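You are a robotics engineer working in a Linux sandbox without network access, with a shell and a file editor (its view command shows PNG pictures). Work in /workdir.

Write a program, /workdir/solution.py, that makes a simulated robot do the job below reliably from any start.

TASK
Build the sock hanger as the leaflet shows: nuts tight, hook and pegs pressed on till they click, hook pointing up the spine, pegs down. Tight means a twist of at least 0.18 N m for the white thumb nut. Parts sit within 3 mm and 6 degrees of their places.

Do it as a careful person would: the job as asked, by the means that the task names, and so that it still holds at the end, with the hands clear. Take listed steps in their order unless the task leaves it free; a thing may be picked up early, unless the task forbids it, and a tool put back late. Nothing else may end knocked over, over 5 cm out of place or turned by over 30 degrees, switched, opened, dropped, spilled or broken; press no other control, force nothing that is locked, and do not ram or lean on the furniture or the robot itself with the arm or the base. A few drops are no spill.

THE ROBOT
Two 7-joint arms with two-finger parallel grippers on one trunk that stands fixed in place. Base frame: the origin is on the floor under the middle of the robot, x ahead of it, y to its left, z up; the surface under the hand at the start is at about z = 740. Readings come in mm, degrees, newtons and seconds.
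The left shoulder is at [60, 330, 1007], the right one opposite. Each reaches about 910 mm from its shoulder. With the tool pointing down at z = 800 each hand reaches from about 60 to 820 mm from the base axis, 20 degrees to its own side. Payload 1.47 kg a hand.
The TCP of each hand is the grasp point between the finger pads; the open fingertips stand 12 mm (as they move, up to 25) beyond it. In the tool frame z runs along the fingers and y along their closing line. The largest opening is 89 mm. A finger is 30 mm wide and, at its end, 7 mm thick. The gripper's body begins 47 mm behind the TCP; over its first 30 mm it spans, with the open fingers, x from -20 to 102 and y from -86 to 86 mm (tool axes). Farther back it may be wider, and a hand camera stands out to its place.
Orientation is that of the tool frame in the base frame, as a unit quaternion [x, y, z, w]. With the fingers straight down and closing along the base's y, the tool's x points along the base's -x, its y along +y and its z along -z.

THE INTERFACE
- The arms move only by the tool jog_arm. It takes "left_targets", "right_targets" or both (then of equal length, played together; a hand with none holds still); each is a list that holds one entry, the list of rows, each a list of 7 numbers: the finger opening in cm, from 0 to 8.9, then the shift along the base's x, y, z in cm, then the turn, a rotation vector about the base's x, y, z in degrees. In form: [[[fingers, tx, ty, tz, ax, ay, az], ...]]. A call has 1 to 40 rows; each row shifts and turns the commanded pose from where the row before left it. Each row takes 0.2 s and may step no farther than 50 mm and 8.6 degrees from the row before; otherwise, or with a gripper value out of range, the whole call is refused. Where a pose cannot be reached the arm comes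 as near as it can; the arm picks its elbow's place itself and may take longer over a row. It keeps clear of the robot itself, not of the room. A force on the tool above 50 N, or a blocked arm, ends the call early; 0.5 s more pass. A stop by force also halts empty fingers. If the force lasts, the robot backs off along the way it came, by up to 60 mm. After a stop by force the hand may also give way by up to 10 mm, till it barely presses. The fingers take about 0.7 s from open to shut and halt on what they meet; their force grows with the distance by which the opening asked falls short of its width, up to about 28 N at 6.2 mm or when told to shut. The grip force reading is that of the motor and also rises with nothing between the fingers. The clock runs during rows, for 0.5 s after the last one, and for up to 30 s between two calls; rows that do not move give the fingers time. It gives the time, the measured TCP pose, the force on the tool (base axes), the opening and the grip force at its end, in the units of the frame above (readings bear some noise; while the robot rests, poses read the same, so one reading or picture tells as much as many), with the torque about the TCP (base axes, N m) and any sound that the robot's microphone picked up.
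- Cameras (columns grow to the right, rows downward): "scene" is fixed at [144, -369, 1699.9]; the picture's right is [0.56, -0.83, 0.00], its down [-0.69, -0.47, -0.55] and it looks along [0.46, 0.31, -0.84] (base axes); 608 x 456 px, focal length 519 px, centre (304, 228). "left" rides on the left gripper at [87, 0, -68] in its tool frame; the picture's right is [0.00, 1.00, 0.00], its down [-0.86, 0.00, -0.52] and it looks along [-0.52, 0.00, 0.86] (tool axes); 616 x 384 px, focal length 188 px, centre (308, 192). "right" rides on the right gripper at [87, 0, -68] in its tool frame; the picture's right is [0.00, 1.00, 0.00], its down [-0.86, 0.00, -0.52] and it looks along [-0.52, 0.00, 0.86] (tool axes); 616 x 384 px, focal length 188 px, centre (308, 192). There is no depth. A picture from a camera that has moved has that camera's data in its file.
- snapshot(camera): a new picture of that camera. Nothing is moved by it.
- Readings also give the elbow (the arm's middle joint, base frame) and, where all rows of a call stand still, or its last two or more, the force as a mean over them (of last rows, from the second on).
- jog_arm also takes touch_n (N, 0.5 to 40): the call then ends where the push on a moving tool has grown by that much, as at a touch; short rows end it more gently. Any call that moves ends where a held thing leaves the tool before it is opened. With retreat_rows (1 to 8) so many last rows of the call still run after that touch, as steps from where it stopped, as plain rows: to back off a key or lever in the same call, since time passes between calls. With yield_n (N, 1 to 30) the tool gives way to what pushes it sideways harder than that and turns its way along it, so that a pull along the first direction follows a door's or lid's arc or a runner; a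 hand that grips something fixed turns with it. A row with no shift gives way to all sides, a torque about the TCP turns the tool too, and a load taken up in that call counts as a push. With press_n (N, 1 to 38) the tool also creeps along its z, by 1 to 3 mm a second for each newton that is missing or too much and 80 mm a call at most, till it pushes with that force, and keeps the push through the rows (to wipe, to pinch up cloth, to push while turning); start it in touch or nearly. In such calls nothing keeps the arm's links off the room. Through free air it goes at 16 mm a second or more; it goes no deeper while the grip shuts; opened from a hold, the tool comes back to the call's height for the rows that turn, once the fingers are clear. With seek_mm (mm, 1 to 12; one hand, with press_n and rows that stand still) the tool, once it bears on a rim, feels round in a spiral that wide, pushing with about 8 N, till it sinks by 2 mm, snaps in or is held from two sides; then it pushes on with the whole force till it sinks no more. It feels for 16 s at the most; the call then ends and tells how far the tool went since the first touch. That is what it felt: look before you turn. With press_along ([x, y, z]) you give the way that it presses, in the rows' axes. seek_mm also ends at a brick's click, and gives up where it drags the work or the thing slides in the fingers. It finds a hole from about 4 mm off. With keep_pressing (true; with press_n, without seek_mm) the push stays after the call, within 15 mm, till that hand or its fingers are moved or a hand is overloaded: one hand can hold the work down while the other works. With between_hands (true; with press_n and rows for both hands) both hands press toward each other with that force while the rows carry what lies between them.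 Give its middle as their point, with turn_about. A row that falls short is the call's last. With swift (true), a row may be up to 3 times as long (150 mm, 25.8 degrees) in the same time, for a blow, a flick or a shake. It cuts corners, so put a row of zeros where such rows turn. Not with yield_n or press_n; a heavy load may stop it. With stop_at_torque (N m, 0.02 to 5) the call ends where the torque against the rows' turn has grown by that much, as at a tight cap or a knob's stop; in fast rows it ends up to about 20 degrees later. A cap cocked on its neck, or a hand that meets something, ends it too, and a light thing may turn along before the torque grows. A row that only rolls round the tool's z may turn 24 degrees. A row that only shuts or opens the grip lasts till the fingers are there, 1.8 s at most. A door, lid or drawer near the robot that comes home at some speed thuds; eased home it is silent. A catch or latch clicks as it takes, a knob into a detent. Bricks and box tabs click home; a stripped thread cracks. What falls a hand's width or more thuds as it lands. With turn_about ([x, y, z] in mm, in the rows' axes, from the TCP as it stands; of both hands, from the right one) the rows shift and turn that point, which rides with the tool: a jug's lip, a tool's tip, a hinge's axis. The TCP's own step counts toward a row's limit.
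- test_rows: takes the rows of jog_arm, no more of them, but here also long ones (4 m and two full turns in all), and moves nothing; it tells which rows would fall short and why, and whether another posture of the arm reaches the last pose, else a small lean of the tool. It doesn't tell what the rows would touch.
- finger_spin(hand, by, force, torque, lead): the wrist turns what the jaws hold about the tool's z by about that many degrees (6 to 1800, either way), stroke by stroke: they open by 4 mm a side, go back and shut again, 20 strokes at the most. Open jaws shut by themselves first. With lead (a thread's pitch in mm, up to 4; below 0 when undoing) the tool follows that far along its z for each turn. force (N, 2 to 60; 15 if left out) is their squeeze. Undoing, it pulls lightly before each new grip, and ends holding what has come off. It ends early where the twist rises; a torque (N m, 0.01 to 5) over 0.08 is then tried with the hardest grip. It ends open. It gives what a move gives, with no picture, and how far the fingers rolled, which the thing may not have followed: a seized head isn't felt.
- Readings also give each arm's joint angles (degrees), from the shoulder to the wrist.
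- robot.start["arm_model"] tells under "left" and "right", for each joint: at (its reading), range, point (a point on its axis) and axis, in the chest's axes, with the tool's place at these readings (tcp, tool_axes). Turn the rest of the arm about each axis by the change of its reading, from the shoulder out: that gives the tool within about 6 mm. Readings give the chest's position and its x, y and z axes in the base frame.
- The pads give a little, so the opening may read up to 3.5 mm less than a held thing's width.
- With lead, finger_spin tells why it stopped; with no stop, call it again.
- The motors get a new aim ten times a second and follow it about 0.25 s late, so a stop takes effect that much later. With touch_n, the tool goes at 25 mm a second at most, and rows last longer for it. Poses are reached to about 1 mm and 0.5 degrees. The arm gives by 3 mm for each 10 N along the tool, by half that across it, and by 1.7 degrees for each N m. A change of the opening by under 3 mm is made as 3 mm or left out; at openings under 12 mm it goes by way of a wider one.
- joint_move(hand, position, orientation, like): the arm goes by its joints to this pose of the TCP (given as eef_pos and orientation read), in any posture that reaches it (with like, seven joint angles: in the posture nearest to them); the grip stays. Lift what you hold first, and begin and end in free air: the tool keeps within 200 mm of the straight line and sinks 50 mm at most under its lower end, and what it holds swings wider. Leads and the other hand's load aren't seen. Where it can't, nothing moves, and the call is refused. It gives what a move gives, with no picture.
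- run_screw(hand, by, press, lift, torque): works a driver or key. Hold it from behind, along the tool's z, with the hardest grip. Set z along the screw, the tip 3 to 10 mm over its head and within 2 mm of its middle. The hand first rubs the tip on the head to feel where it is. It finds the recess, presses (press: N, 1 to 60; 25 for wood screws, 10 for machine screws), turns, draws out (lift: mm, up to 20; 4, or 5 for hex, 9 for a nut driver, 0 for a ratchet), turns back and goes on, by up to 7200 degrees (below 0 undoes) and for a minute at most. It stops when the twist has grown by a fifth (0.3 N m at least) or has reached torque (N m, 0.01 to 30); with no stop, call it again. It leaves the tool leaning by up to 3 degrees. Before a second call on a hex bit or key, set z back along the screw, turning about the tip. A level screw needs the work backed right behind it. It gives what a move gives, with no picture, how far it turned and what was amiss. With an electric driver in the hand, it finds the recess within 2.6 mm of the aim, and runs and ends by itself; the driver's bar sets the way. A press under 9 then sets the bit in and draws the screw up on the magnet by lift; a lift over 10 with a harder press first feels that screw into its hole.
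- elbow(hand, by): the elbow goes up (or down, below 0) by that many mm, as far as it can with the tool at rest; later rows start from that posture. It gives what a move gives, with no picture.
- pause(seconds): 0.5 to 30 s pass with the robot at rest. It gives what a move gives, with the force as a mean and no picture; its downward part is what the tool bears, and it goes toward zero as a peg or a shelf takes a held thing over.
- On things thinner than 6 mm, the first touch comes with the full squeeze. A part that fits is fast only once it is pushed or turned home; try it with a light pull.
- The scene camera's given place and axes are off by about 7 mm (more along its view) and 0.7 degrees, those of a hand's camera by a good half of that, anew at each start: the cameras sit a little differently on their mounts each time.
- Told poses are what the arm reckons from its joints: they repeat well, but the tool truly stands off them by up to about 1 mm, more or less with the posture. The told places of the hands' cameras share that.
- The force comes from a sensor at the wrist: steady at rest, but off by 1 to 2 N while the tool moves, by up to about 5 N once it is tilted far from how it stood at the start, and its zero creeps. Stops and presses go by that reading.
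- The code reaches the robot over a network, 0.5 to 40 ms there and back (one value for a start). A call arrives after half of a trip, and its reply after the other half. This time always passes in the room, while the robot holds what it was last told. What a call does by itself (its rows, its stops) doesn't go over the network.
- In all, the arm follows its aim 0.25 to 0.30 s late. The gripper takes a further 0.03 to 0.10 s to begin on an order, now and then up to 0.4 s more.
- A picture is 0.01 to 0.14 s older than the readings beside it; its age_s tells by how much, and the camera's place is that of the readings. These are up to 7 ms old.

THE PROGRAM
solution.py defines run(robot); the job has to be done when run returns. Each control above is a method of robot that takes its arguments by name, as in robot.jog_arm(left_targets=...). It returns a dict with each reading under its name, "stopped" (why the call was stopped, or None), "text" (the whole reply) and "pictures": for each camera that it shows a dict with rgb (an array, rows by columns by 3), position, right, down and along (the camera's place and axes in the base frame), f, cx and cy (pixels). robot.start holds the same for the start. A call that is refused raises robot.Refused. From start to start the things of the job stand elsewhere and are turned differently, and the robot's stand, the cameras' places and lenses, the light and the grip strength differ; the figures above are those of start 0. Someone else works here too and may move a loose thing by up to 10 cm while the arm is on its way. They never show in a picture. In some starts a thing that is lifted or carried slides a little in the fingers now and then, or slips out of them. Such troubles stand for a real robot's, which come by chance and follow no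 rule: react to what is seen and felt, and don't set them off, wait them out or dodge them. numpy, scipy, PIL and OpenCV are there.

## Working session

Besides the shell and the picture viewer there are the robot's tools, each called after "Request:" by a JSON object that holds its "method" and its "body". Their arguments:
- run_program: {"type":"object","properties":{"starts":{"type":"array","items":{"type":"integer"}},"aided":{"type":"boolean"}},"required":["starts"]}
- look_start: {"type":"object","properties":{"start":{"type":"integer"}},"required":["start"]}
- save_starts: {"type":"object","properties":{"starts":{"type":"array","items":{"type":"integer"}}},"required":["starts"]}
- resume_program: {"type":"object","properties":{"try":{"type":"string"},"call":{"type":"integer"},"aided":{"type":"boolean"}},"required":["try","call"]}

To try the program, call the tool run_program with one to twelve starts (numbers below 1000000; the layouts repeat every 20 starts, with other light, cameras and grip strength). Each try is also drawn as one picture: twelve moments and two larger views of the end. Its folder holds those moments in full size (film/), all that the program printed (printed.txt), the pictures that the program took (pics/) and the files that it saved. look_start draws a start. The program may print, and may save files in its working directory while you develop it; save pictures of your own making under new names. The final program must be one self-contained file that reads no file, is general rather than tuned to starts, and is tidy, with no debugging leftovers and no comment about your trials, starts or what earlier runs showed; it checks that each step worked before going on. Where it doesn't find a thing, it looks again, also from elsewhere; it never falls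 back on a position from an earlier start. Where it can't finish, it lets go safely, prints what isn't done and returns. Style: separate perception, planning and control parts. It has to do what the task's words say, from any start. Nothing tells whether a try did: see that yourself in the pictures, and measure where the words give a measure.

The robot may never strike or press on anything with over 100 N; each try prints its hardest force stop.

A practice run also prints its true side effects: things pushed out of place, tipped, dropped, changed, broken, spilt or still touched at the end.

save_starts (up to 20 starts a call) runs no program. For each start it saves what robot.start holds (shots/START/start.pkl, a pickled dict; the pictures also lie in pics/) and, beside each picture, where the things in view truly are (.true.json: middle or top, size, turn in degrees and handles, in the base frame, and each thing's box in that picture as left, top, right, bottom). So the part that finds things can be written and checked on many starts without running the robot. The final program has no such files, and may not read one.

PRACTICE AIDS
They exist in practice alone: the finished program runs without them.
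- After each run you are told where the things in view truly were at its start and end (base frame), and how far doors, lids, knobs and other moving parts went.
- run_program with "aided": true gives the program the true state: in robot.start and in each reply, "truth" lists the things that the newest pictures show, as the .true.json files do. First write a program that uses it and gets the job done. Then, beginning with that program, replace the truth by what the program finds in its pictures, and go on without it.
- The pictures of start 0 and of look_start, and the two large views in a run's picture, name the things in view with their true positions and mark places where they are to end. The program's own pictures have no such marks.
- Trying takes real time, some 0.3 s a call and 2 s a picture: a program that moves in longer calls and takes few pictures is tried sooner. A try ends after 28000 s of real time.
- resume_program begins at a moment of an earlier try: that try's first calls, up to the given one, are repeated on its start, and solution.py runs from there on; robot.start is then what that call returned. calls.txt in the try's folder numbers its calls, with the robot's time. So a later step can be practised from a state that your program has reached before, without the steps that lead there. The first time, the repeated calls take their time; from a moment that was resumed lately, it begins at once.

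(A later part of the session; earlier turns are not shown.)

Request:
{"method": "run_program", "body": {"starts": [0,3,5,7,8,12,16,18,4,6,15,17], "aided": true}}

```text
start 0: the program ran to its end; ended at 1319 s after 628 calls; force stops 0; side effects: none; picture: runs/020_start0/film.png
truly, at the start (base frame, mm): white hanger spine middle [680.0, 2.0, 763.0], turned -13.0 degrees; short teal bar middle [693.0, 455.0, 756.0], turned 148.0 degrees; long teal bar middle [653.0, 326.0, 757.0], turned -2.0 degrees; white thumb nut middle [679.0, 144.0, 759.0], turned 124.0 degrees; pink hanger peg middle [767.0, -69.0, 756.0], turned 58.0 degrees; pink hanger peg middle [627.0, -310.0, 756.0], turned 63.0 degrees; pink hanger peg middle [623.0, -400.0, 746.0], turned 80.0 degrees; pink hanger peg middle [734.0, -345.0, 746.0], turned 106.0 degrees; white thumb nut middle [537.0, 191.0, 759.0], turned -104.0 degrees; pink hanger peg middle [639.0, -121.0, 756.0], turned 84.0 degrees; pink hanger peg middle [743.0, -279.0, 756.0], turned -84.0 degrees; pink hanger peg middle [450.0, -156.0, 746.0], turned 8.0 degrees; pink hanger peg middle [545.0, -303.0, 756.0], turned -30.0 degrees; pink hanger peg middle [524.0, -125.0, 756.0], turned -34.0 degrees; pink hanger peg middle [523.0, -218.0, 756.0], turned -54.0 degrees; white hanger hook middle [490.0, 125.0, 758.0], turned -79.0 degrees
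truly, at the end (base frame, mm): white hanger spine middle [595.0, -6.0, 764.0], turned -92.0 degrees; short teal bar middle [615.0, -6.0, 757.0], turned -92.0 degrees; long teal bar middle [528.0, -4.0, 757.0], turned -91.0 degrees; white thumb nut middle [533.0, -3.0, 773.0], turned 22.0 degrees; pink hanger peg middle [492.0, -39.0, 756.0], turned -91.0 degrees; pink hanger peg middle [495.0, 82.0, 756.0], turned -91.0 degrees; pink hanger peg middle [494.0, 34.0, 756.0], turned -92.0 degrees; pink hanger peg middle [489.0, -137.0, 756.0], turned -91.0 degrees; white thumb nut middle [621.0, -7.0, 773.0], turned -87.0 degrees; pink hanger peg middle [582.0, 43.0, 756.0], turned -93.0 degrees; pink hanger peg middle [496.0, 131.0, 756.0], turned -92.0 degrees; pink hanger peg middle [490.0, -88.0, 756.0], turned -90.0 degrees; pink hanger peg middle [576.0, -109.0, 756.0], turned -93.0 degrees; pink hanger peg middle [585.0, 99.0, 756.0], turned -92.0 degrees; pink hanger peg middle [578.0, -53.0, 756.0], turned -92.0 degrees; white hanger hook middle [696.0, -10.0, 758.0], turned -93.0 degrees
peg 6 of the long bar: the fingers met something on their way down
peg 6 of the long bar: the fingers met something on their way down
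peg 6 of the long bar: the fingers met something on their way down
peg 6 of the long bar: the part does not lie right in its seat
The bars are left a little out of square.
The sock hanger is built.
t 1318.8 cpu 103

start 3: the program ran to its end; ended at 1140 s after 502 calls; force stops 0; side effects: none; picture: runs/020_start3/film.png
truly, at the start (base frame, mm): white hanger spine middle [622.0, -5.0, 763.0], turned 75.0 degrees; short teal bar middle [590.0, 442.0, 757.0], turned -147.0 degrees; long teal bar middle [565.0, 332.0, 757.0], turned 0.0 degrees; white thumb nut middle [389.0, 216.0, 749.0], turned -135.0 degrees; pink hanger peg middle [633.0, -116.0, 756.0], turned -105.0 degrees; pink hanger peg middle [451.0, -366.0, 746.0], turned -161.0 degrees; pink hanger peg middle [703.0, -151.0, 756.0], turned -166.0 degrees; pink hanger peg middle [591.0, -301.0, 756.0], turned -125.0 degrees; white thumb nut middle [512.0, 183.0, 759.0], turned 70.0 degrees; pink hanger peg middle [414.0, -122.0, 756.0], turned -10.0 degrees; pink hanger peg middle [468.0, -271.0, 756.0], turned -93.0 degrees; pink hanger peg middle [650.0, -241.0, 756.0], turned -96.0 degrees; pink hanger peg middle [421.0, -235.0, 756.0], turned 84.0 degrees; pink hanger peg middle [514.0, -129.0, 756.0], turned -100.0 degrees; pink hanger peg middle [700.0, -377.0, 746.0], turned -110.0 degrees; white hanger hook middle [662.0, 89.0, 758.0], turned -114.0 degrees
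truly, at the end (base frame, mm): white hanger spine middle [551.0, 10.0, 764.0], turned -98.0 degrees; short teal bar middle [570.0, 8.0, 757.0], turned -98.0 degrees; long teal bar middle [484.0, 20.0, 757.0], turned -96.0 degrees; white thumb nut middle [576.0, 6.0, 773.0], turned -117.0 degrees; pink hanger peg middle [550.0, 115.0, 756.0], turned -97.0 degrees; pink hanger peg middle [445.0, -12.0, 756.0], turned -96.0 degrees; pink hanger peg middle [528.0, -35.0, 756.0], turned -98.0 degrees; pink hanger peg middle [463.0, 157.0, 756.0], turned -96.0 degrees; white thumb nut middle [489.0, 19.0, 773.0], turned -4.0 degrees; pink hanger peg middle [439.0, -61.0, 756.0], turned -95.0 degrees; pink hanger peg middle [458.0, 108.0, 756.0], turned -96.0 degrees; pink hanger peg middle [521.0, -89.0, 756.0], turned -100.0 degrees; pink hanger peg middle [434.0, -109.0, 756.0], turned -97.0 degrees; pink hanger peg middle [542.0, 60.0, 756.0], turned -98.0 degrees; pink hanger peg middle [452.0, 59.0, 756.0], turned -95.0 degrees; white hanger hook middle [651.0, -3.0, 758.0], turned -96.0 degrees
The bars are left a little out of square.
The sock hanger is built.
t 1140.0 cpu 80

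start 5: the program ran to its end; ended at 1290 s after 597 calls; force stops 0; side effects: pressed on passage walls with the arm or base; picture: runs/020_start5/film.png
truly, at the start (base frame, mm): white hanger spine middle [673.0, -128.0, 763.0], turned 90.0 degrees; short teal bar middle [563.0, 349.0, 756.0], turned 28.0 degrees; long teal bar middle [613.0, 235.0, 757.0], turned 0.0 degrees; white thumb nut middle [485.0, 24.0, 759.0], turned 28.0 degrees; pink hanger peg middle [806.0, -327.0, 746.0], turned 107.0 degrees; pink hanger peg middle [677.0, -330.0, 756.0], turned -162.0 degrees; pink hanger peg middle [647.0, -503.0, 746.0], turned 161.0 degrees; pink hanger peg middle [574.0, -516.0, 746.0], turned 8.0 degrees; white thumb nut middle [739.0, 52.0, 759.0], turned 48.0 degrees; pink hanger peg middle [618.0, -234.0, 756.0], turned -90.0 degrees; pink hanger peg middle [570.0, -391.0, 756.0], turned -118.0 degrees; pink hanger peg middle [588.0, -305.0, 756.0], turned -166.0 degrees; pink hanger peg middle [746.0, -489.0, 746.0], turned 74.0 degrees; pink hanger peg middle [520.0, -224.0, 756.0], turned 111.0 degrees; pink hanger peg middle [503.0, -289.0, 756.0], turned -118.0 degrees; white hanger hook middle [680.0, -37.0, 758.0], turned -4.0 degrees
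truly, at the end (base frame, mm): white hanger spine middle [592.0, -13.0, 764.0], turned -80.0 degrees; short teal bar middle [612.0, -9.0, 757.0], turned -80.0 degrees; long teal bar middle [525.0, -24.0, 757.0], turned -81.0 degrees; white thumb nut middle [531.0, -23.0, 773.0], turned 75.0 degrees; pink hanger peg middle [510.0, -162.0, 756.0], turned -82.0 degrees; pink hanger peg middle [595.0, -118.0, 756.0], turned -79.0 degrees; pink hanger peg middle [485.0, 7.0, 756.0], turned -82.0 degrees; pink hanger peg middle [478.0, 55.0, 756.0], turned -82.0 degrees; white thumb nut middle [618.0, -8.0, 773.0], turned -7.0 degrees; pink hanger peg middle [559.0, 87.0, 756.0], turned -79.0 degrees; pink hanger peg middle [470.0, 104.0, 756.0], turned -83.0 degrees; pink hanger peg middle [569.0, 32.0, 756.0], turned -80.0 degrees; pink hanger peg middle [503.0, -114.0, 756.0], turned -80.0 degrees; pink hanger peg middle [496.0, -65.0, 756.0], turned -81.0 degrees; pink hanger peg middle [585.0, -62.0, 756.0], turned -80.0 degrees; white hanger hook middle [692.0, 5.0, 758.0], turned -79.0 degrees
spine: the left hand was stopped in row 12 (left hand): the arm was blocked (forearm on something outside); the commanded pose is now the measured one
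spine: the left hand was stopped in row 3 (left hand): the arm was blocked (forearm on something outside); the commanded pose is now the measured one
hook: the left hand was stopped in row 12 (left hand): the arm was blocked (forearm on something outside); the commanded pose is now the measured one
hook: the left hand was stopped in row 2 (left hand): the arm was blocked (forearm on something outside); the commanded pose is now the measured one
hook: the left hand was stopped in row 3 (left hand): the arm was blocked (forearm on something outside); the commanded pose is now the measured one
hook: the left hand was stopped in row 2 (left hand): the arm was blocked (forearm on something outside); the commanded pose is now the measured one
hook: the left hand was stopped in row 3 (left hand): the arm was blocked; the commanded pose is now the measured one
bars: the left hand was stopped in row 10 (left hand): the arm was blocked; the commanded pose is now the measured one
bars: the left hand was stopped in row 2 (left hand): the arm was blocked (forearm on something outside); the commanded pose is now the measured one
bars: the left hand was stopped in row 10 (left hand): the arm was blocked (forearm on something outside); the commanded pose is now the measured one
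bars: the left hand was stopped in row 10 (left hand): the arm was blocked; the commanded pose is now the measured one
bars: the left hand was stopped in row 10 (left hand): the arm was blocked; the commanded pose is now the measured one
bars: the left hand was stopped in row 9 (left hand): the arm was blocked; the commanded pose is now the measured one
bars: the left hand was stopped in row 2 (left hand): the arm was blocked (forearm on something outside); the commanded pose is now the measured one
bars: the left hand was stopped in row 10 (left hand): the arm was blocked; the commanded pose is now the measured one
bars: the left hand was stopped in row 10 (left hand): the arm was blocked; the commanded pose is now the measured one
bars: the left hand was stopped in row 9 (left hand): the arm was blocked; the commanded pose is now the measured one
The sock hanger is built.
t 1290.5 cpu 97

start 7: the program ran to its end; ended at 1227 s after 562 calls; force stops 0; side effects: pressed on passage walls with the arm or base; picture: runs/020_start7/film.png
truly, at the start (base frame, mm): white hanger spine middle [617.0, -94.0, 763.0], turned 101.0 degrees; short teal bar middle [555.0, 357.0, 756.0], turned -33.0 degrees; long teal bar middle [565.0, 232.0, 757.0], turned 0.0 degrees; white thumb nut middle [668.0, 13.0, 759.0], turned -53.0 degrees; pink hanger peg middle [717.0, -210.0, 756.0], turned -90.0 degrees; pink hanger peg middle [669.0, -289.0, 756.0], turned -90.0 degrees; pink hanger peg middle [486.0, -341.0, 756.0], turned -10.0 degrees; pink hanger peg middle [660.0, -349.0, 756.0], turned 76.0 degrees; white thumb nut middle [429.0, 29.0, 759.0], turned 81.0 degrees; pink hanger peg middle [586.0, -232.0, 756.0], turned 92.0 degrees; pink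 hanger peg middle [593.0, -343.0, 756.0], turned -173.0 degrees; pink hanger peg middle [471.0, -485.0, 746.0], turned 129.0 degrees; pink hanger peg middle [428.0, -274.0, 756.0], turned -85.0 degrees; pink hanger peg middle [473.0, -237.0, 756.0], turned -90.0 degrees; pink hanger peg middle [650.0, -476.0, 746.0], turned 51.0 degrees; white hanger hook middle [512.0, 43.0, 758.0], turned -156.0 degrees
truly, at the end (base frame, mm): white hanger spine middle [556.0, 3.0, 764.0], turned -95.0 degrees; short teal bar middle [576.0, 1.0, 757.0], turned -94.0 degrees; long teal bar middle [488.0, 8.0, 757.0], turned -93.0 degrees; white thumb nut middle [494.0, 8.0, 773.0], turned -117.0 degrees; pink hanger peg middle [451.0, -26.0, 756.0], turned -92.0 degrees; pink hanger peg middle [544.0, 51.0, 756.0], turned -94.0 degrees; pink hanger peg middle [459.0, 143.0, 756.0], turned -92.0 degrees; pink hanger peg middle [449.0, -75.0, 756.0], turned -93.0 degrees; white thumb nut middle [582.0, 1.0, 773.0], turned 158.0 degrees; pink hanger peg middle [455.0, 47.0, 756.0], turned -95.0 degrees; pink hanger peg middle [537.0, -44.0, 756.0], turned -95.0 degrees; pink hanger peg middle [457.0, 95.0, 756.0], turned -93.0 degrees; pink hanger peg middle [533.0, -100.0, 756.0], turned -95.0 degrees; pink hanger peg middle [548.0, 106.0, 756.0], turned -92.0 degrees; pink hanger peg middle [447.0, -124.0, 756.0], turned -93.0 degrees; white hanger hook middle [657.0, -5.0, 758.0], turned -94.0 degrees
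peg 1 of the short bar: the left hand was stopped in row 15 (left hand): the arm was blocked; the commanded pose is now the measured one
bars: the left hand was stopped in row 11 (left hand): the arm was blocked; the commanded pose is now the measured one
bars: the left hand was stopped in row 11 (left hand): the arm was blocked; the commanded pose is now the measured one
bars: the left hand was stopped in row 10 (left hand): the arm was blocked; the commanded pose is now the measured one
bars: the left hand was stopped in row 10 (left hand): the arm was blocked; the commanded pose is now the measured one
bars: the left hand was stopped in row 10 (left hand): the arm was blocked; the commanded pose is now the measured one
bars: the left hand was stopped in row 10 (left hand): the arm was blocked; the commanded pose is now the measured one
bars: the left hand was stopped in row 10 (left hand): the arm was blocked; the commanded pose is now the measured one
bars: the left hand was stopped in row 10 (left hand): the arm was blocked (forearm on something outside); the commanded pose is now the measured one
bars: the left hand was stopped in row 12 (left hand): the arm was blocked (forearm on something outside); the commanded pose is now the measured one
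bars: the left hand was stopped in row 11 (left hand): the arm was blocked; the commanded pose is now the measured one
The sock hanger is built.
t 1226.8 cpu 96

start 8: the program ran to its end; ended at 1281 s after 588 calls; force stops 0; side effects: none; picture: runs/020_start8/film.png
truly, at the start (base frame, mm): white hanger spine middle [649.0, 96.0, 763.0], turned 123.0 degrees; short teal bar middle [542.0, 465.0, 754.0], turned 165.0 degrees; long teal bar middle [615.0, 332.0, 757.0], turned 0.0 degrees; white thumb nut middle [546.0, 255.0, 759.0], turned 22.0 degrees; pink hanger peg middle [765.0, -128.0, 756.0], turned -111.0 degrees; pink hanger peg middle [495.0, -293.0, 756.0], turned -171.0 degrees; pink hanger peg middle [753.0, -218.0, 756.0], turned 18.0 degrees; pink hanger peg middle [714.0, -398.0, 746.0], turned -61.0 degrees; white thumb nut middle [533.0, 5.0, 759.0], turned -135.0 degrees; pink hanger peg middle [643.0, -112.0, 756.0], turned 3.0 degrees; pink hanger peg middle [643.0, -183.0, 756.0], turned -117.0 degrees; pink hanger peg middle [621.0, -241.0, 756.0], turned -90.0 degrees; pink hanger peg middle [582.0, -398.0, 746.0], turned -74.0 degrees; pink hanger peg middle [523.0, -113.0, 756.0], turned 77.0 degrees; pink hanger peg middle [671.0, -330.0, 756.0], turned 98.0 degrees; white hanger hook middle [666.0, 210.0, 758.0], turned -179.0 degrees
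truly, at the end (base frame, mm): white hanger spine middle [590.0, -6.0, 764.0], turned -103.0 degrees; short teal bar middle [610.0, -10.0, 757.0], turned -103.0 degrees; long teal bar middle [524.0, 9.0, 757.0], turned -101.0 degrees; white thumb nut middle [616.0, -12.0, 773.0], turned -53.0 degrees; pink hanger peg middle [465.0, -116.0, 756.0], turned -101.0 degrees; pink hanger peg middle [505.0, 100.0, 756.0], turned -102.0 degrees; pink hanger peg middle [514.0, 147.0, 756.0], turned -100.0 degrees; pink hanger peg middle [483.0, -20.0, 756.0], turned -101.0 degrees; white thumb nut middle [530.0, 8.0, 773.0], turned -79.0 degrees; pink hanger peg middle [565.0, -48.0, 756.0], turned -104.0 degrees; pink hanger peg middle [586.0, 45.0, 756.0], turned -103.0 degrees; pink hanger peg middle [552.0, -104.0, 756.0], turned -103.0 degrees; pink hanger peg middle [496.0, 52.0, 756.0], turned -101.0 degrees; pink hanger peg middle [599.0, 100.0, 756.0], turned -104.0 degrees; pink hanger peg middle [474.0, -68.0, 756.0], turned -101.0 degrees; white hanger hook middle [689.0, -26.0, 758.0], turned -99.0 degrees
nut of the short bar: the fingers did not close on the part
peg 2 of the long bar: the part has shifted in the fingers
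peg 3 of the long bar: the part has shifted in the fingers
The bars are left a little out of square.
The sock hanger is built.
t 1280.7 cpu 91

start 12: the program ran to its end; ended at 1210 s after 542 calls; force stops 0; side effects: none; picture: runs/020_start12/film.png
truly, at the start (base frame, mm): white hanger spine middle [610.0, -45.0, 763.0], turned 81.0 degrees; short teal bar middle [504.0, 453.0, 756.0], turned 34.0 degrees; long teal bar middle [565.0, 332.0, 757.0], turned 0.0 degrees; white thumb nut middle [566.0, 243.0, 759.0], turned -16.0 degrees; pink hanger peg middle [742.0, -171.0, 751.0], turned -95.0 degrees; pink hanger peg middle [430.0, -289.0, 756.0], turned -119.0 degrees; pink hanger peg middle [597.0, -395.0, 746.0], turned 129.0 degrees; pink hanger peg middle [563.0, -232.0, 756.0], turned -14.0 degrees; white thumb nut middle [644.0, 15.0, 759.0], turned 136.0 degrees; pink hanger peg middle [554.0, -118.0, 756.0], turned -134.0 degrees; pink hanger peg middle [666.0, -225.0, 756.0], turned -171.0 degrees; pink hanger peg middle [672.0, -351.0, 750.0], turned 43.0 degrees; pink hanger peg middle [524.0, -346.0, 751.0], turned -145.0 degrees; pink hanger peg middle [473.0, -137.0, 756.0], turned -90.0 degrees; pink hanger peg middle [398.0, -232.0, 752.0], turned 108.0 degrees; white hanger hook middle [585.0, 138.0, 758.0], turned 3.0 degrees
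truly, at the end (base frame, mm): white hanger spine middle [535.0, -38.0, 764.0], turned -100.0 degrees; short teal bar middle [555.0, -41.0, 757.0], turned -100.0 degrees; long teal bar middle [468.0, -27.0, 757.0], turned -98.0 degrees; white thumb nut middle [561.0, -43.0, 773.0], turned -93.0 degrees; pink hanger peg middle [439.0, 15.0, 756.0], turned -100.0 degrees; pink hanger peg middle [451.0, 111.0, 756.0], turned -99.0 degrees; pink hanger peg middle [429.0, -57.0, 756.0], turned -98.0 degrees; pink hanger peg middle [529.0, 12.0, 756.0], turned -100.0 degrees; white thumb nut middle [474.0, -27.0, 773.0], turned 39.0 degrees; pink hanger peg middle [538.0, 67.0, 756.0], turned -100.0 degrees; pink hanger peg middle [512.0, -82.0, 756.0], turned -101.0 degrees; pink hanger peg middle [416.0, -155.0, 756.0], turned -98.0 degrees; pink hanger peg middle [445.0, 62.0, 756.0], turned -98.0 degrees; pink hanger peg middle [502.0, -137.0, 756.0], turned -102.0 degrees; pink hanger peg middle [422.0, -107.0, 756.0], turned -97.0 degrees; white hanger hook middle [635.0, -55.0, 758.0], turned -99.0 degrees
The bars are left a little out of square.
The sock hanger is built.
t 1210.5 cpu 84

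start 16: the program ran to its end; ended at 1302 s after 604 calls; force stops 0; side effects: pressed on passage walls with the arm or base; picture: runs/020_start16/film.png
truly, at the start (base frame, mm): white hanger spine middle [570.0, -148.0, 763.0], turned 66.0 degrees; short teal bar middle [581.0, 307.0, 757.0], turned 0.0 degrees; long teal bar middle [581.0, 242.0, 757.0], turned 0.0 degrees; white thumb nut middle [601.0, 11.0, 759.0], turned -72.0 degrees; pink hanger peg middle [680.0, -228.0, 756.0], turned -90.0 degrees; pink hanger peg middle [601.0, -412.0, 756.0], turned -8.0 degrees; pink hanger peg middle [488.0, -378.0, 756.0], turned -99.0 degrees; pink hanger peg middle [499.0, -439.0, 748.0], turned 27.0 degrees; white thumb nut middle [488.0, 18.0, 759.0], turned -118.0 degrees; pink hanger peg middle [582.0, -227.0, 756.0], turned -90.0 degrees; pink hanger peg middle [564.0, -401.0, 756.0], turned -1.0 degrees; pink hanger peg middle [661.0, -494.0, 746.0], turned -152.0 degrees; pink hanger peg middle [487.0, -338.0, 756.0], turned -93.0 degrees; pink hanger peg middle [484.0, -226.0, 756.0], turned -90.0 degrees; pink hanger peg middle [696.0, -380.0, 756.0], turned 96.0 degrees; white hanger hook middle [654.0, 130.0, 758.0], turned 166.0 degrees
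truly, at the end (base frame, mm): white hanger spine middle [565.0, -8.0, 764.0], turned -94.0 degrees; short teal bar middle [585.0, -11.0, 757.0], turned -95.0 degrees; long teal bar middle [497.0, -3.0, 757.0], turned -92.0 degrees; white thumb nut middle [503.0, -4.0, 773.0], turned -118.0 degrees; pink hanger peg middle [461.0, -38.0, 756.0], turned -91.0 degrees; pink hanger peg middle [465.0, 83.0, 756.0], turned -92.0 degrees; pink hanger peg middle [458.0, -136.0, 756.0], turned -92.0 degrees; white thumb nut middle [591.0, -11.0, 773.0], turned -165.0 degrees; pink hanger peg middle [554.0, 40.0, 756.0], turned -94.0 degrees; pink hanger peg middle [542.0, -111.0, 756.0], turned -95.0 degrees; pink hanger peg middle [463.0, 34.0, 756.0], turned -92.0 degrees; pink hanger peg middle [546.0, -55.0, 756.0], turned -96.0 degrees; pink hanger peg middle [559.0, 96.0, 756.0], turned -95.0 degrees; pink hanger peg middle [459.0, -87.0, 756.0], turned -92.0 degrees; white hanger hook middle [666.0, -14.0, 758.0], turned -91.0 degrees; black parts board middle [579.0, -32.0, 745.0], turned -90.0 degrees
spine: the right hand was stopped in row 16 (right hand): the held thing left the tool; the commanded pose is now the measured one
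long bar: the seat is not to be seen or not free
peg 1 of the short bar: the left hand was stopped in row 14 (left hand): the arm was blocked (forearm on something outside); the commanded pose is now the measured one
peg 1 of the short bar: the right hand was stopped in row 10 (right hand): the held thing left the tool; the commanded pose is now the measured one
peg 3 of the short bar: the left hand was stopped in row 13 (left hand): the arm was blocked; the commanded pose is now the measured one
peg 3 of the short bar: the part does not lie right in its seat
bars: the left hand was stopped in row 11 (left hand): the arm was blocked; the commanded pose is now the measured one
The bars are left a little out of square.
The sock hanger is built.
t 1301.9 cpu 99

start 18: the program ran to its end; ended at 1330 s after 608 calls; force stops 0; side effects: none; picture: runs/020_start18/film.png
truly, at the start (base frame, mm): white hanger spine middle [440.0, -6.0, 763.0], turned -8.0 degrees; short teal bar middle [523.0, 298.0, 757.0], turned -177.0 degrees; long teal bar middle [565.0, 232.0, 757.0], turned 0.0 degrees; white thumb nut middle [566.0, -22.0, 759.0], turned -22.0 degrees; pink hanger peg middle [705.0, -212.0, 756.0], turned 64.0 degrees; pink hanger peg middle [631.0, -306.0, 756.0], turned -91.0 degrees; pink hanger peg middle [571.0, -512.0, 746.0], turned 61.0 degrees; pink hanger peg middle [415.0, -344.0, 756.0], turned 21.0 degrees; white thumb nut middle [630.0, 24.0, 759.0], turned 33.0 degrees; pink hanger peg middle [499.0, -214.0, 756.0], turned 1.0 degrees; pink hanger peg middle [495.0, -440.0, 754.0], turned -4.0 degrees; pink hanger peg middle [665.0, -504.0, 746.0], turned -177.0 degrees; pink hanger peg middle [687.0, -397.0,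 756.0], turned 106.0 degrees; pink hanger peg middle [391.0, -237.0, 751.0], turned 97.0 degrees; pink hanger peg middle [568.0, -254.0, 756.0], turned -56.0 degrees; white hanger hook middle [586.0, -117.0, 758.0], turned 68.0 degrees
truly, at the end (base frame, mm): white hanger spine middle [556.0, -1.0, 764.0], turned -91.0 degrees; short teal bar middle [575.0, -2.0, 757.0], turned -91.0 degrees; long teal bar middle [487.0, 0.0, 757.0], turned -91.0 degrees; white thumb nut middle [494.0, 0.0, 773.0], turned -25.0 degrees; pink hanger peg middle [538.0, -104.0, 756.0], turned -93.0 degrees; pink hanger peg middle [539.0, -48.0, 756.0], turned -92.0 degrees; pink hanger peg middle [451.0, -84.0, 756.0], turned -91.0 degrees; pink hanger peg middle [455.0, 135.0, 756.0], turned -91.0 degrees; white thumb nut middle [582.0, -2.0, 773.0], turned 65.0 degrees; pink hanger peg middle [542.0, 103.0, 756.0], turned -92.0 degrees; pink hanger peg middle [452.0, -35.0, 756.0], turned -92.0 degrees; pink hanger peg middle [454.0, 86.0, 756.0], turned -92.0 degrees; pink hanger peg middle [450.0, -133.0, 756.0], turned -90.0 degrees; pink hanger peg middle [453.0, 37.0, 756.0], turned -91.0 degrees; pink hanger peg middle [541.0, 47.0, 756.0], turned -91.0 degrees; white hanger hook middle [657.0, -3.0, 758.0], turned -91.0 degrees
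spine: the left hand was stopped in row 12 (left hand): the arm was blocked; the commanded pose is now the measured one
short bar: the left hand was stopped in row 8 (left hand): the held thing left the tool; the commanded pose is now the measured one
peg 4 of the long bar: the right hand was stopped in row 3 (right hand): the held thing left the tool; the commanded pose is now the measured one
peg 4 of the long bar: the right hand was stopped in row 9 (right hand): the held thing left the tool; the commanded pose is now the measured one
hands: the left hand was stopped in row 11 (left hand): the arm was blocked; the commanded pose is now the measured one
The sock hanger is built.
t 1330.1 cpu 105

start 4: the program ran to its end; ended at 1311 s after 561 calls; force stops 0; side effects: none; picture: runs/020_start4/film.png
truly, at the start (base frame, mm): white hanger spine middle [597.0, 296.0, 763.0], turned -28.0 degrees; short teal bar middle [522.0, 524.0, 757.0], turned 10.0 degrees; long teal bar middle [613.0, 432.0, 757.0], turned 1.0 degrees; white thumb nut middle [514.0, 84.0, 759.0], turned 128.0 degrees; pink hanger peg middle [802.0, -119.0, 750.0], turned 78.0 degrees; pink hanger peg middle [536.0, -239.0, 754.0], turned -2.0 degrees; pink hanger peg middle [723.0, -78.0, 756.0], turned -8.0 degrees; pink hanger peg middle [727.0, -192.0, 756.0], turned -89.0 degrees; white thumb nut middle [730.0, 149.0, 759.0], turned -119.0 degrees; pink hanger peg middle [645.0, -19.0, 756.0], turned -69.0 degrees; pink hanger peg middle [566.0, -133.0, 756.0], turned -12.0 degrees; pink hanger peg middle [726.0, -288.0, 746.0], turned 107.0 degrees; pink hanger peg middle [468.0, -162.0, 756.0], turned 100.0 degrees; pink hanger peg middle [504.0, -29.0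, 756.0], turned -82.0 degrees; pink hanger peg middle [634.0, -209.0, 756.0], turned 12.0 degrees; white hanger hook middle [746.0, 266.0, 758.0], turned -120.0 degrees
truly, at the end (base frame, mm): white hanger spine middle [603.0, 0.0, 764.0], turned -98.0 degrees; short teal bar middle [623.0, -3.0, 757.0], turned -98.0 degrees; long teal bar middle [536.0, 8.0, 757.0], turned -97.0 degrees; white thumb nut middle [629.0, -4.0, 773.0], turned -52.0 degrees; pink hanger peg middle [485.0, -121.0, 756.0], turned -96.0 degrees; pink hanger peg middle [491.0, -72.0, 756.0], turned -97.0 degrees; pink hanger peg middle [595.0, 50.0, 756.0], turned -98.0 degrees; pink hanger peg middle [516.0, 145.0, 756.0], turned -97.0 degrees; white thumb nut middle [542.0, 8.0, 773.0], turned 178.0 degrees; pink hanger peg middle [602.0, 105.0, 756.0], turned -97.0 degrees; pink hanger peg middle [582.0, -45.0, 756.0], turned -98.0 degrees; pink hanger peg middle [497.0, -24.0, 756.0], turned -96.0 degrees; pink hanger peg middle [505.0, 48.0, 756.0], turned -97.0 degrees; pink hanger peg middle [510.0, 96.0, 756.0], turned -96.0 degrees; pink hanger peg middle [574.0, -100.0, 756.0], turned -101.0 degrees; white hanger hook middle [704.0, -12.0, 758.0], turned -95.0 degrees
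The bars are left a little out of square.
The sock hanger is built.
t 1310.6 cpu 90

start 6: the program ran to its end; ended at 1227 s after 553 calls; force stops 0; side effects: none; picture: runs/020_start6/film.png
truly, at the start (base frame, mm): white hanger spine middle [678.0, 151.0, 763.0], turned 26.0 degrees; short teal bar middle [613.0, 419.0, 757.0], turned -24.0 degrees; long teal bar middle [436.0, 252.0, 755.0], turned 94.0 degrees; white thumb nut middle [543.0, 136.0, 759.0], turned 130.0 degrees; pink hanger peg middle [766.0, -63.0, 756.0], turned 104.0 degrees; pink hanger peg middle [720.0, -204.0, 756.0], turned -173.0 degrees; pink hanger peg middle [701.0, -417.0, 746.0], turned -65.0 degrees; pink hanger peg middle [496.0, -394.0, 746.0], turned -94.0 degrees; white thumb nut middle [702.0, 312.0, 759.0], turned -107.0 degrees; pink hanger peg middle [568.0, -119.0, 756.0], turned 9.0 degrees; pink hanger peg middle [486.0, -246.0, 756.0], turned 177.0 degrees; pink hanger peg middle [539.0, -277.0, 756.0], turned -13.0 degrees; pink hanger peg middle [616.0, -273.0, 756.0], turned 89.0 degrees; pink hanger peg middle [458.0, -119.0, 755.0], turned -116.0 degrees; pink hanger peg middle [647.0, -142.0, 756.0], turned -63.0 degrees; white hanger hook middle [553.0, -28.0, 758.0], turned 79.0 degrees
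truly, at the end (base frame, mm): white hanger spine middle [605.0, 3.0, 764.0], turned -86.0 degrees; short teal bar middle [625.0, 4.0, 757.0], turned -86.0 degrees; long teal bar middle [537.0, -3.0, 757.0], turned -87.0 degrees; white thumb nut middle [543.0, -2.0, 773.0], turned 116.0 degrees; pink hanger peg middle [510.0, -139.0, 756.0], turned -86.0 degrees; pink hanger peg middle [593.0, -46.0, 756.0], turned -87.0 degrees; pink hanger peg middle [500.0, 31.0, 756.0], turned -87.0 degrees; pink hanger peg middle [497.0, 80.0, 756.0], turned -87.0 degrees; white thumb nut middle [631.0, 5.0, 773.0], turned 177.0 degrees; pink hanger peg middle [586.0, 49.0, 756.0], turned -86.0 degrees; pink hanger peg middle [494.0, 129.0, 756.0], turned -87.0 degrees; pink hanger peg middle [597.0, -102.0, 756.0], turned -87.0 degrees; pink hanger peg middle [504.0, -41.0, 756.0], turned -87.0 degrees; pink hanger peg middle [507.0, -90.0, 756.0], turned -87.0 degrees; pink hanger peg middle [582.0, 105.0, 756.0], turned -85.0 degrees; white hanger hook middle [706.0, 11.0, 758.0], turned -85.0 degrees
bars: the hanger is not to be seen
The bars are left a little out of square.
The sock hanger is built.
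t 1226.7 cpu 114

start 15: the program ran to its end; ended at 815 s after 361 calls; force stops 0; side effects: none; picture: runs/020_start15/film.png
truly, at the start (base frame, mm): white hanger spine middle [666.0, 134.0, 763.0], turned -114.0 degrees; short teal bar middle [538.0, 541.0, 757.0], turned -20.0 degrees; long teal bar middle [565.0, 432.0, 757.0], turned 0.0 degrees; white thumb nut middle [414.0, 91.0, 759.0], turned -166.0 degrees; pink hanger peg middle [729.0, 17.0, 752.0], turned -14.0 degrees; pink hanger peg middle [669.0, -89.0, 756.0], turned -90.0 degrees; pink hanger peg middle [517.0, -248.0, 746.0], turned -82.0 degrees; pink hanger peg middle [671.0, -248.0, 751.0], turned -38.0 degrees; white thumb nut middle [639.0, 239.0, 759.0], turned -94.0 degrees; pink hanger peg middle [571.0, -37.0, 756.0], turned -90.0 degrees; pink hanger peg middle [436.0, -178.0, 756.0], turned -167.0 degrees; pink hanger peg middle [397.0, -105.0, 748.0], turned -103.0 degrees; pink hanger peg middle [661.0, -157.0, 756.0], turned -19.0 degrees; pink hanger peg middle [480.0, -21.0, 756.0], turned 14.0 degrees; pink hanger peg middle [578.0, -232.0, 756.0], turned -26.0 degrees; white hanger hook middle [429.0, 256.0, 758.0], turned 122.0 degrees
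truly, at the end (base frame, mm): white hanger spine middle [559.0, -10.0, 764.0], turned -94.0 degrees; short teal bar middle [579.0, -12.0, 757.0], turned -94.0 degrees; long teal bar middle [491.0, -5.0, 757.0], turned -92.0 degrees; white thumb nut middle [497.0, -5.0, 773.0], turned -92.0 degrees; pink hanger peg middle [731.0, 18.0, 746.0], turned -6.0 degrees; pink hanger peg middle [670.0, -89.0, 756.0], turned -90.0 degrees; pink hanger peg middle [517.0, -248.0, 746.0], turned -82.0 degrees; pink hanger peg middle [671.0, -249.0, 751.0], turned -40.0 degrees; white thumb nut middle [645.0, 19.0, 759.0], turned 144.0 degrees; pink hanger peg middle [661.0, 91.0, 756.0], turned -90.0 degrees; pink hanger peg middle [437.0, -178.0, 756.0], turned -167.0 degrees; pink hanger peg middle [397.0, -105.0, 748.0], turned -103.0 degrees; pink hanger peg middle [662.0, -156.0, 756.0], turned -19.0 degrees; pink hanger peg middle [542.0, -165.0, 756.0], turned -57.0 degrees; pink hanger peg middle [579.0, -236.0, 755.0], turned -30.0 degrees; white hanger hook middle [429.0, 256.0, 758.0], turned 122.0 degrees
nut of the short bar: the left hand was stopped in row 3 (left hand): the held thing left the tool; the commanded pose is now the measured one
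nut of the short bar: the nut does not come tight
nut of the short bar: the nut does not come tight
nut of the short bar: the nut does not come tight
nut of the short bar: the nut does not come tight
nut of the short bar: the nut does not come tight
nut of the short bar: the nut does not come tight
nut of the short bar: the nut does not come tight
nut of the short bar: the nut does not come tight
nut of the short bar: the nut does not come tight
Not done: nut of the short bar, hook, peg 1 of the short bar, peg 2 of the short bar, peg 3 of the short bar, peg 4 of the short bar, peg 1 of the long bar, peg 2 of the long bar, peg 3 of the long bar, peg 4 of the long bar, peg 5 of the long bar, peg 6 of the long bar
t 815.3 cpu 85

start 17: the program ran to its end; ended at 1115 s after 489 calls; force stops 0; side effects: none; picture: runs/020_start17/film.png
truly, at the start (base frame, mm): white hanger spine middle [438.0, 252.0, 763.0], turned -179.0 degrees; short teal bar middle [414.0, 531.0, 757.0], turned 18.0 degrees; long teal bar middle [465.0, 432.0, 757.0], turned 0.0 degrees; white thumb nut middle [332.0, 147.0, 759.0], turned 30.0 degrees; pink hanger peg middle [615.0, 201.0, 756.0], turned 44.0 degrees; pink hanger peg middle [472.0, -286.0, 746.0], turned -37.0 degrees; pink hanger peg middle [576.0, -321.0, 746.0], turned -133.0 degrees; pink hanger peg middle [521.0, -173.0, 756.0], turned 91.0 degrees; white thumb nut middle [350.0, 242.0, 759.0], turned 163.0 degrees; pink hanger peg middle [421.0, -20.0, 756.0], turned -97.0 degrees; pink hanger peg middle [387.0, -217.0, 756.0], turned 22.0 degrees; pink hanger peg middle [309.0, -133.0, 756.0], turned -63.0 degrees; pink hanger peg middle [391.0, -126.0, 756.0], turned -100.0 degrees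; pink hanger peg middle [313.0, -36.0, 756.0], turned -5.0 degrees; pink hanger peg middle [528.0, -224.0, 756.0], turned -91.0 degrees; white hanger hook middle [516.0, 85.0, 758.0], turned 132.0 degrees
truly, at the end (base frame, mm): white hanger spine middle [454.0, 4.0, 764.0], turned -87.0 degrees; short teal bar middle [475.0, 4.0, 757.0], turned -87.0 degrees; long teal bar middle [387.0, -1.0, 757.0], turned -87.0 degrees; white thumb nut middle [393.0, 0.0, 773.0], turned 26.0 degrees; pink hanger peg middle [357.0, -87.0, 756.0], turned -87.0 degrees; pink hanger peg middle [344.0, 131.0, 756.0], turned -86.0 degrees; pink hanger peg middle [347.0, 83.0, 756.0], turned -87.0 degrees; pink hanger peg middle [350.0, 34.0, 756.0], turned -88.0 degrees; white thumb nut middle [480.0, 5.0, 773.0], turned 127.0 degrees; pink hanger peg middle [435.0, 106.0, 756.0], turned -87.0 degrees; pink hanger peg middle [445.0, -100.0, 756.0], turned -90.0 degrees; pink hanger peg middle [359.0, -136.0, 756.0], turned -87.0 degrees; pink hanger peg middle [438.0, 51.0, 756.0], turned -88.0 degrees; pink hanger peg middle [354.0, -38.0, 756.0], turned -87.0 degrees; pink hanger peg middle [442.0, -45.0, 756.0], turned -89.0 degrees; white hanger hook middle [555.0, 9.0, 758.0], turned -87.0 degrees
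peg 6 of the long bar: the left hand falls short
The sock hanger is built.
t 1115.1 cpu 89
```

```bash
cd /workdir; python3 summ.py runs/020_start15 | cut -c1-400; grep -n -B3 "blocked" runs/020_start5/trace.txt | cut -c1-210 | head -60
```

```text
runs/020_start15
88 spine: Lg0~ Lg0
134 short: Lg2~ J att1/1.62 Lg0 d[1.0,-0.3,-0.2]t0.4a.78 mf(0.37 0.12)
185 long: J Lg0 d[0.9,-0.2,-0.3]t0.1a.75 mf(1.37 0.10)
208 nut long: att1/1.68 Lg11 SEEK J spin1080.0 spin910.0 spin139.0
430 nut short: J Lg10 !!the left hand was stopped in row 3 (left hand): the held thing
445 nut short: att89/1.33 SEARCH J att91/1.06 SEARCH J att91/1.14 SEARCH Lg7 J SEEK fr[-10.2,-8.6,-1.9] spin218.0 !!the nut does not come tight
608 nut short: spin0.0 !!the nut does not come tight
634 nut short: spin0.0 !!the nut does not come tight
659 nut short: spin0.0 !!the nut does not come tight
684 nut short: spin0.0 !!the nut does not come tight
709 nut short: J spin0.0 !!the nut does not come tight
736 nut short: spin0.0 !!the nut does not come tight
761 nut short: spin0.0 !!the nut does not come tight
785 nut short: spin0.0 !!the nut does not come tight
98-   97.7 > build ( spine)
99-   97.7   = next_part ( spine [604.0,-24.0,749.8,-90.3] ) -> (<hook [682,-37,758] y-3 t0> None) 
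100-   97.7   > take ( <hook [682,-37,758] y-3 t0> None)
101:  111.4     #54 jog_arm left 14  [358.5,287.3,981.9] F [0.2,0.1,0.2] w 0.0 q [46,-41,-30,145,-21,73,37]  stopped in row 12 (left hand): the arm was blocked (forearm on something outside); the commanded pose
102:  111.4   ! take the left hand was stopped in row 12 (left hand): the arm was blocked (forearm on something outside); the commanded pose is now the measured one
103:  111.4 ! build the left hand was stopped in row 12 (left hand): the arm was blocked (forearm on something outside); the commanded pose is now the measured one
--
107-  111.4 > build ( spine)
108-  111.4   = next_part ( spine [604.0,-24.0,749.8,-90.3] ) -> (<hook [682,-37,758] y-3 t0> None) 
109-  111.4   > take ( <hook [682,-37,758] y-3 t0> None)
110:  113.0     #56 jog_arm left 5  [344.8,293.6,990.0] F [0.2,0.0,-0.1] w 0.0 q [46,-45,-30,145,-22,76,33]  stopped in row 3 (left hand): the arm was blocked (forearm on something outside); the commanded pose 
111:  113.0   ! take the left hand was stopped in row 3 (left hand): the arm was blocked (forearm on something outside); the commanded pose is now the measured one
112:  113.0 ! build the left hand was stopped in row 3 (left hand): the arm was blocked (forearm on something outside); the commanded pose is now the measured one
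--
449-  671.4     > swing_to (left [634.9,-19.1,863.5]f10p1)
450-  672.8       #207 joint_move left 0  [635.4,-19.3,864.0] F [-0.3,-0.4,0.1] w 0.0 q [50,51,-32,65,26,70,29]    
451-  672.8     < swing_to  -> None 
452:  675.5     #208 jog_arm left 14  [366.2,257.9,980.8] F [-0.2,0.0,-0.1] w 0.0 q [56,-40,-36,143,-23,72,35]  stopped in row 12 (left hand): the arm was blocked (forearm on something outside); the commanded p
453:  675.5   ! take the left hand was stopped in row 12 (left hand): the arm was blocked (forearm on something outside); the commanded pose is now the measured one
454:  675.5 ! build the left hand was stopped in row 12 (left hand): the arm was blocked (forearm on something outside); the commanded pose is now the measured one
--
458-  675.5 > build ( hook)
459-  675.5   = next_part ( hook [604.0,-24.0,749.8,-90.3] ) -> (<hook [691,-194,758] y-105 t0> [675.6,-13.3,749.8,-86.5]) 
460-  675.5   > take ( <hook [691,-194,758] y-105 t0> [675.6,-13.3,749.8,-86.5])
461:  677.6     #210 jog_arm left 5  [363.4,260.9,982.4] F [-0.3,0.0,-0.1] w 0.0 q [52,-39,-32,143,-21,72,33]  stopped in row 2 (left hand): the arm was blocked (forearm on something outside); the commanded pos
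462:  677.6   ! take the left hand was stopped in row 2 (left hand): the arm was blocked (forearm on something outside); the commanded pose is now the measured one
463:  677.6 ! build the left hand was stopped in row 2 (left hand): the arm was blocked (forearm on something outside); the commanded pose is now the measured one
--
467-  677.6 > build ( hook)
468-  677.6   = next_part ( hook [604.0,-24.0,749.8,-90.3] ) -> (<hook [691,-194,758] y-105 t0> [675.6,-13.3,749.8,-86.5]) 
469-  677.6   > take ( <hook [691,-194,758] y-105 t0> [675.6,-13.3,749.8,-86.5])
470:  678.6     #212 jog_arm left 5  [352.6,273.8,988.1] F [0.2,-0.3,0.1] w 0.0 q [51,-43,-32,144,-22,75,32]  stopped in row 3 (left hand): the arm was blocked (forearm on something outside); the commanded pose
471:  678.6   ! take the left hand was stopped in row 3 (left hand): the arm was blocked (forearm on something outside); the commanded pose is now the measured one
472:  678.6 ! build the left hand was stopped in row 3 (left hand): the arm was blocked (forearm on something outside); the commanded pose is now the measured one
--
476-  678.6 > build ( hook)
477-  678.6   = next_part ( hook [604.0,-24.0,749.8,-90.3] ) -> (<hook [691,-194,758] y-105 t0> [675.6,-13.3,749.8,-86.5]) 
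478-  678.6   > take ( <hook [691,-194,758] y-105 t0> [675.6,-13.3,749.8,-86.5])
479:  680.4     #214 jog_arm left 4  [349.8,276.4,988.6] F [-0.2,-0.5,0.0] w 0.0 q [47,-42,-29,144,-20,75,30]  stopped in row 2 (left hand): the arm was blocked (forearm on something outside); the commanded pos
480:  680.4   ! take the left hand was stopped in row 2 (left hand): the arm was blocked (forearm on something outside); the commanded pose is now the measured one
481:  680.4 ! build the left hand was stopped in row 2 (left hand): the arm was blocked (forearm on something outside); the commanded pose is now the measured one
--
485-  680.4 > build ( hook)
486-  680.4   = next_part ( hook [604.0,-24.0,749.8,-90.3] ) -> (<hook [691,-194,758] y-105 t0> [675.6,-13.3,749.8,-86.5]) 
487-  680.4   > take ( <hook [691,-194,758] y-105 t0> [675.6,-13.3,749.8,-86.5])
488:  681.5     #216 jog_arm left 4  [336.6,291.0,994.9] F [-0.2,-0.2,-0.1] w 0.0 q [45,-46,-28,146,-21,78,29]  stopped in row 3 (left hand): the arm was blocked; the commanded pose is now the measured one  
489:  681.5   ! take the left hand was stopped in row 3 (left hand): the arm was blocked; the commanded pose is now the measured one
490:  681.5 ! build the left hand was stopped in row 3 (left hand): the arm was blocked; the commanded pose is now the measured one
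--
1113- 1104.8     = feel_toward (left [558.1,117.5,777.4]f1p0) -> 0.40 
1114- 1106.4     #492 jog_arm left 5  [567.7,117.3,823.6] F [0.1,-0.2,-0.6] w 0.0 q [51,29,-32,107,20,49,10]    
1115- 1106.4   < push_aside  -> None 
1116: 1108.7   #493 jog_arm left 11  [343.6,287.6,987.6] F [0.3,-0.5,-0.5] w 0.0 q [46,-45,-30,146,-21,76,30]  stopped in row 10 (left hand): the arm was blocked; the commanded pose is now the measured one  
1117: 1108.7 ! square_up the left hand was stopped in row 10 (left hand): the arm was blocked; the commanded pose is now the measured one
--
1119- 1108.7   #494 picture 85 left
1120- 1108.7 < recover  -> None 
1121- 1108.7 > square_up ()
1122: 1110.8   #495 jog_arm left 4  [339.8,291.1,991.0] F [0.5,-0.1,-0.8] w 0.0 q [42,-45,-26,146,-19,76,27]  stopped in row 2 (left hand): the arm was blocked (forearm on something outside); the commanded pose
1123: 1110.8 ! square_up the left hand was stopped in row 2 (left hand): the arm was blocked (forearm on something outside); the commanded pose is now the measured one
```

```bash
cd /workdir; for s in 0 3 8 12 4 6 16 17 18; do echo $s $(grep "= swings" runs/020_start$s/trace.txt | sed 's/.*-> //; s/ bar//g'); done; sed -n '/> square_up/,$p' runs/020_start3/trace.txt | cut -c1-200 | head -30
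```

```text
0 {short:-0.18 long:0.82} [0.0, 1.0] {short:-0.21 long:0.78} [0.0, 1.0] {short:-0.19 long:0.77} [0.0, 1.0] {short:-0.14 long:0.80} [0.0, 1.0]
3 {short:-0.39 long:1.78} [0.0, 2.0] {short:-0.33 long:1.81} [0.0, 2.0] {short:-0.35 long:1.80} [0.0, 2.0] {short:-0.32 long:1.82} [0.0, 2.0]
8 {short:0.05 long:2.56} [0.0, 3.0] {short:0.06 long:2.61} [0.0, 2.0] {short:-0.04 long:2.46} [0.0, 2.0] {short:0.03 long:2.54} [0.0, 2.0]
12 {short:0.23 long:2.75} [0.0, 2.0] {short:0.36 long:2.87} [0.0, 3.0] {short:0.31 long:2.82} [0.0, 2.0] {short:0.22 long:2.70} [0.0, 2.0]
4 {short:-0.05 long:1.15} [0.0, 1.0] {short:-0.03 long:1.20} [0.0, 1.0] {short:-0.03 long:1.21} [0.0, 2.0] {short:-0.06 long:1.17} [-1.0, 1.0]
6 None [0.0, -2.0] {short:0.18 long:-0.98} [0.0, -2.0] {short:0.21 long:-0.92} [0.0, -1.0] {short:0.03 long:-1.15} [0.0, -1.0] {short:-0.02 long:-1.14} [0.0, -1.0]
16 {short:-1.62 long:1.27} [-1.0, 2.0] {short:-0.94 long:1.90} [-1.0, 2.0] {short:-0.76 long:2.11} [0.0, 3.0] {short:-0.85 long:2.03} [0.0, 3.0] {short:-1.55 long:1.35} [0.0, 3.0]
17 {short:-0.34 long:0.24} [0.0, 0.0]
18 {short:-0.07 long:0.07} [0.0, 0.0]
 1062.4 > square_up ()
 1065.4   #462 jog_arm right 12  [330.2,-299.4,1000.3] F [0.3,-0.2,-1.0] w 0.0 q [46,-49,-29,146,-22,80,30]    
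 1068.3   #463 jog_arm left 12  [511.1,12.9,847.3] F [-0.2,0.2,-0.1] w 59.9 q [58,25,-25,107,14,51,24]    
 1068.3   #464 picture 79 left
 1068.3   scene  frame[-2.3,0.8,0.1] err[-0.4,0.3,-0.3,1.1]tt0 play[-1.6,0.6]
 1068.3   = swings ( ) -> {short bar:-0.39 long bar:1.78} [0.0, 2.0]
 1072.1   #465 jog_arm left 12  [330.1,300.5,1000.0] F [-0.2,0.2,-0.1] w 0.0 q [44,-48,-28,146,-21,80,28]    
 1074.6   #466 jog_arm right 10  [516.9,-122.6,823.9] F [0.2,-0.4,-0.5] w 0.0 q [58,21,-35,120,18,44,13]    
 1074.6   #467 picture 80 right
 1074.6   scene  frame[1.7,-1.0,-0.1] err[1.3,-0.7,-0.3,1.0]tt0 play[-1.6,0.7]
 1074.6   > push_aside (right [519.1,-123.1,777.8]f-1p0 [-9.23,0.22,-0.00])
 1076.3     #468 jog_arm right 2  [519.6,-123.3,800.0] F [0.3,-0.4,-0.8] w 0.0 q [58,25,-36,120,21,41,11]    
 1078.0       #469 jog_arm right 6 {'touch_n': 4} [518.5,-123.3,777.5] F [0.0,0.0,-0.6] w 0.0 q [56,28,-33,120,24,39,9]    
 1078.0     = feel_toward (right [519.1,-123.1,777.8]f-1p0) -> -0.30 
 1079.8       #470 jog_arm right 6 {'touch_n': 8} [510.8,-122.7,777.4] F [0.5,0.2,-0.9] w 0.0 q [57,26,-33,122,23,38,9]    
 1079.8     = feel_toward (right [509.9,-122.9,777.8]f-1p0) -> -0.40 
 1081.3     #471 jog_arm right 5  [518.7,-122.9,823.9] F [0.0,-0.3,-0.8] w 0.0 q [59,22,-36,119,18,44,13]    
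 1081.3   < push_aside  -> None 
 1083.8   #472 jog_arm right 10  [329.5,-299.8,1000.2] F [0.2,-0.3,-0.9] w 0.0 q [48,-50,-30,146,-23,81,31]    
 1086.8   #473 jog_arm left 12  [511.3,13.1,846.9] F [-0.3,0.3,-0.2] w 59.9 q [58,26,-25,106,13,51,24]    
 1086.8   #474 picture 81 left
 1086.8   scene  frame[-2.8,0.8,-0.9] err[-0.5,0.1,-0.3,1.0]tt0 play[-1.6,0.5]
 1086.8   = swings ( ) -> {short bar:-0.33 long bar:1.81} [0.0, 2.0]
 1090.6   #475 jog_arm left 12  [330.2,300.4,1000.3] F [-0.1,0.1,-0.1] w 0.0 q [45,-49,-29,146,-21,80,29]    
 1093.1   #476 jog_arm right 10  [513.5,-122.1,824.3] F [0.1,-0.2,-0.5] w 0.0 q [62,21,-39,120,19,44,13]    
 1093.1   #477 picture 82 right
 1093.1   scene  frame[1.1,-0.3,0.0] err[0.6,-0.2,-0.3,1.1]tt0 play[-1.6,0.6]
 1093.1   > push_aside (right [515.0,-122.0,777.8]f-2p0 [-9.28,0.39,-0.00])
 1094.8     #478 jog_arm right 2  [515.7,-122.6,799.5] F [0.2,-0.4,-0.7] w 0.0 q [60,25,-36,120,22,42,11]    
 1096.5       #479 jog_arm right 6 {'touch_n': 4} [515.2,-121.2,778.1] F [0.3,-0.3,-0.8] w 0.0 q [60,28,-36,120,26,39,9]    
```

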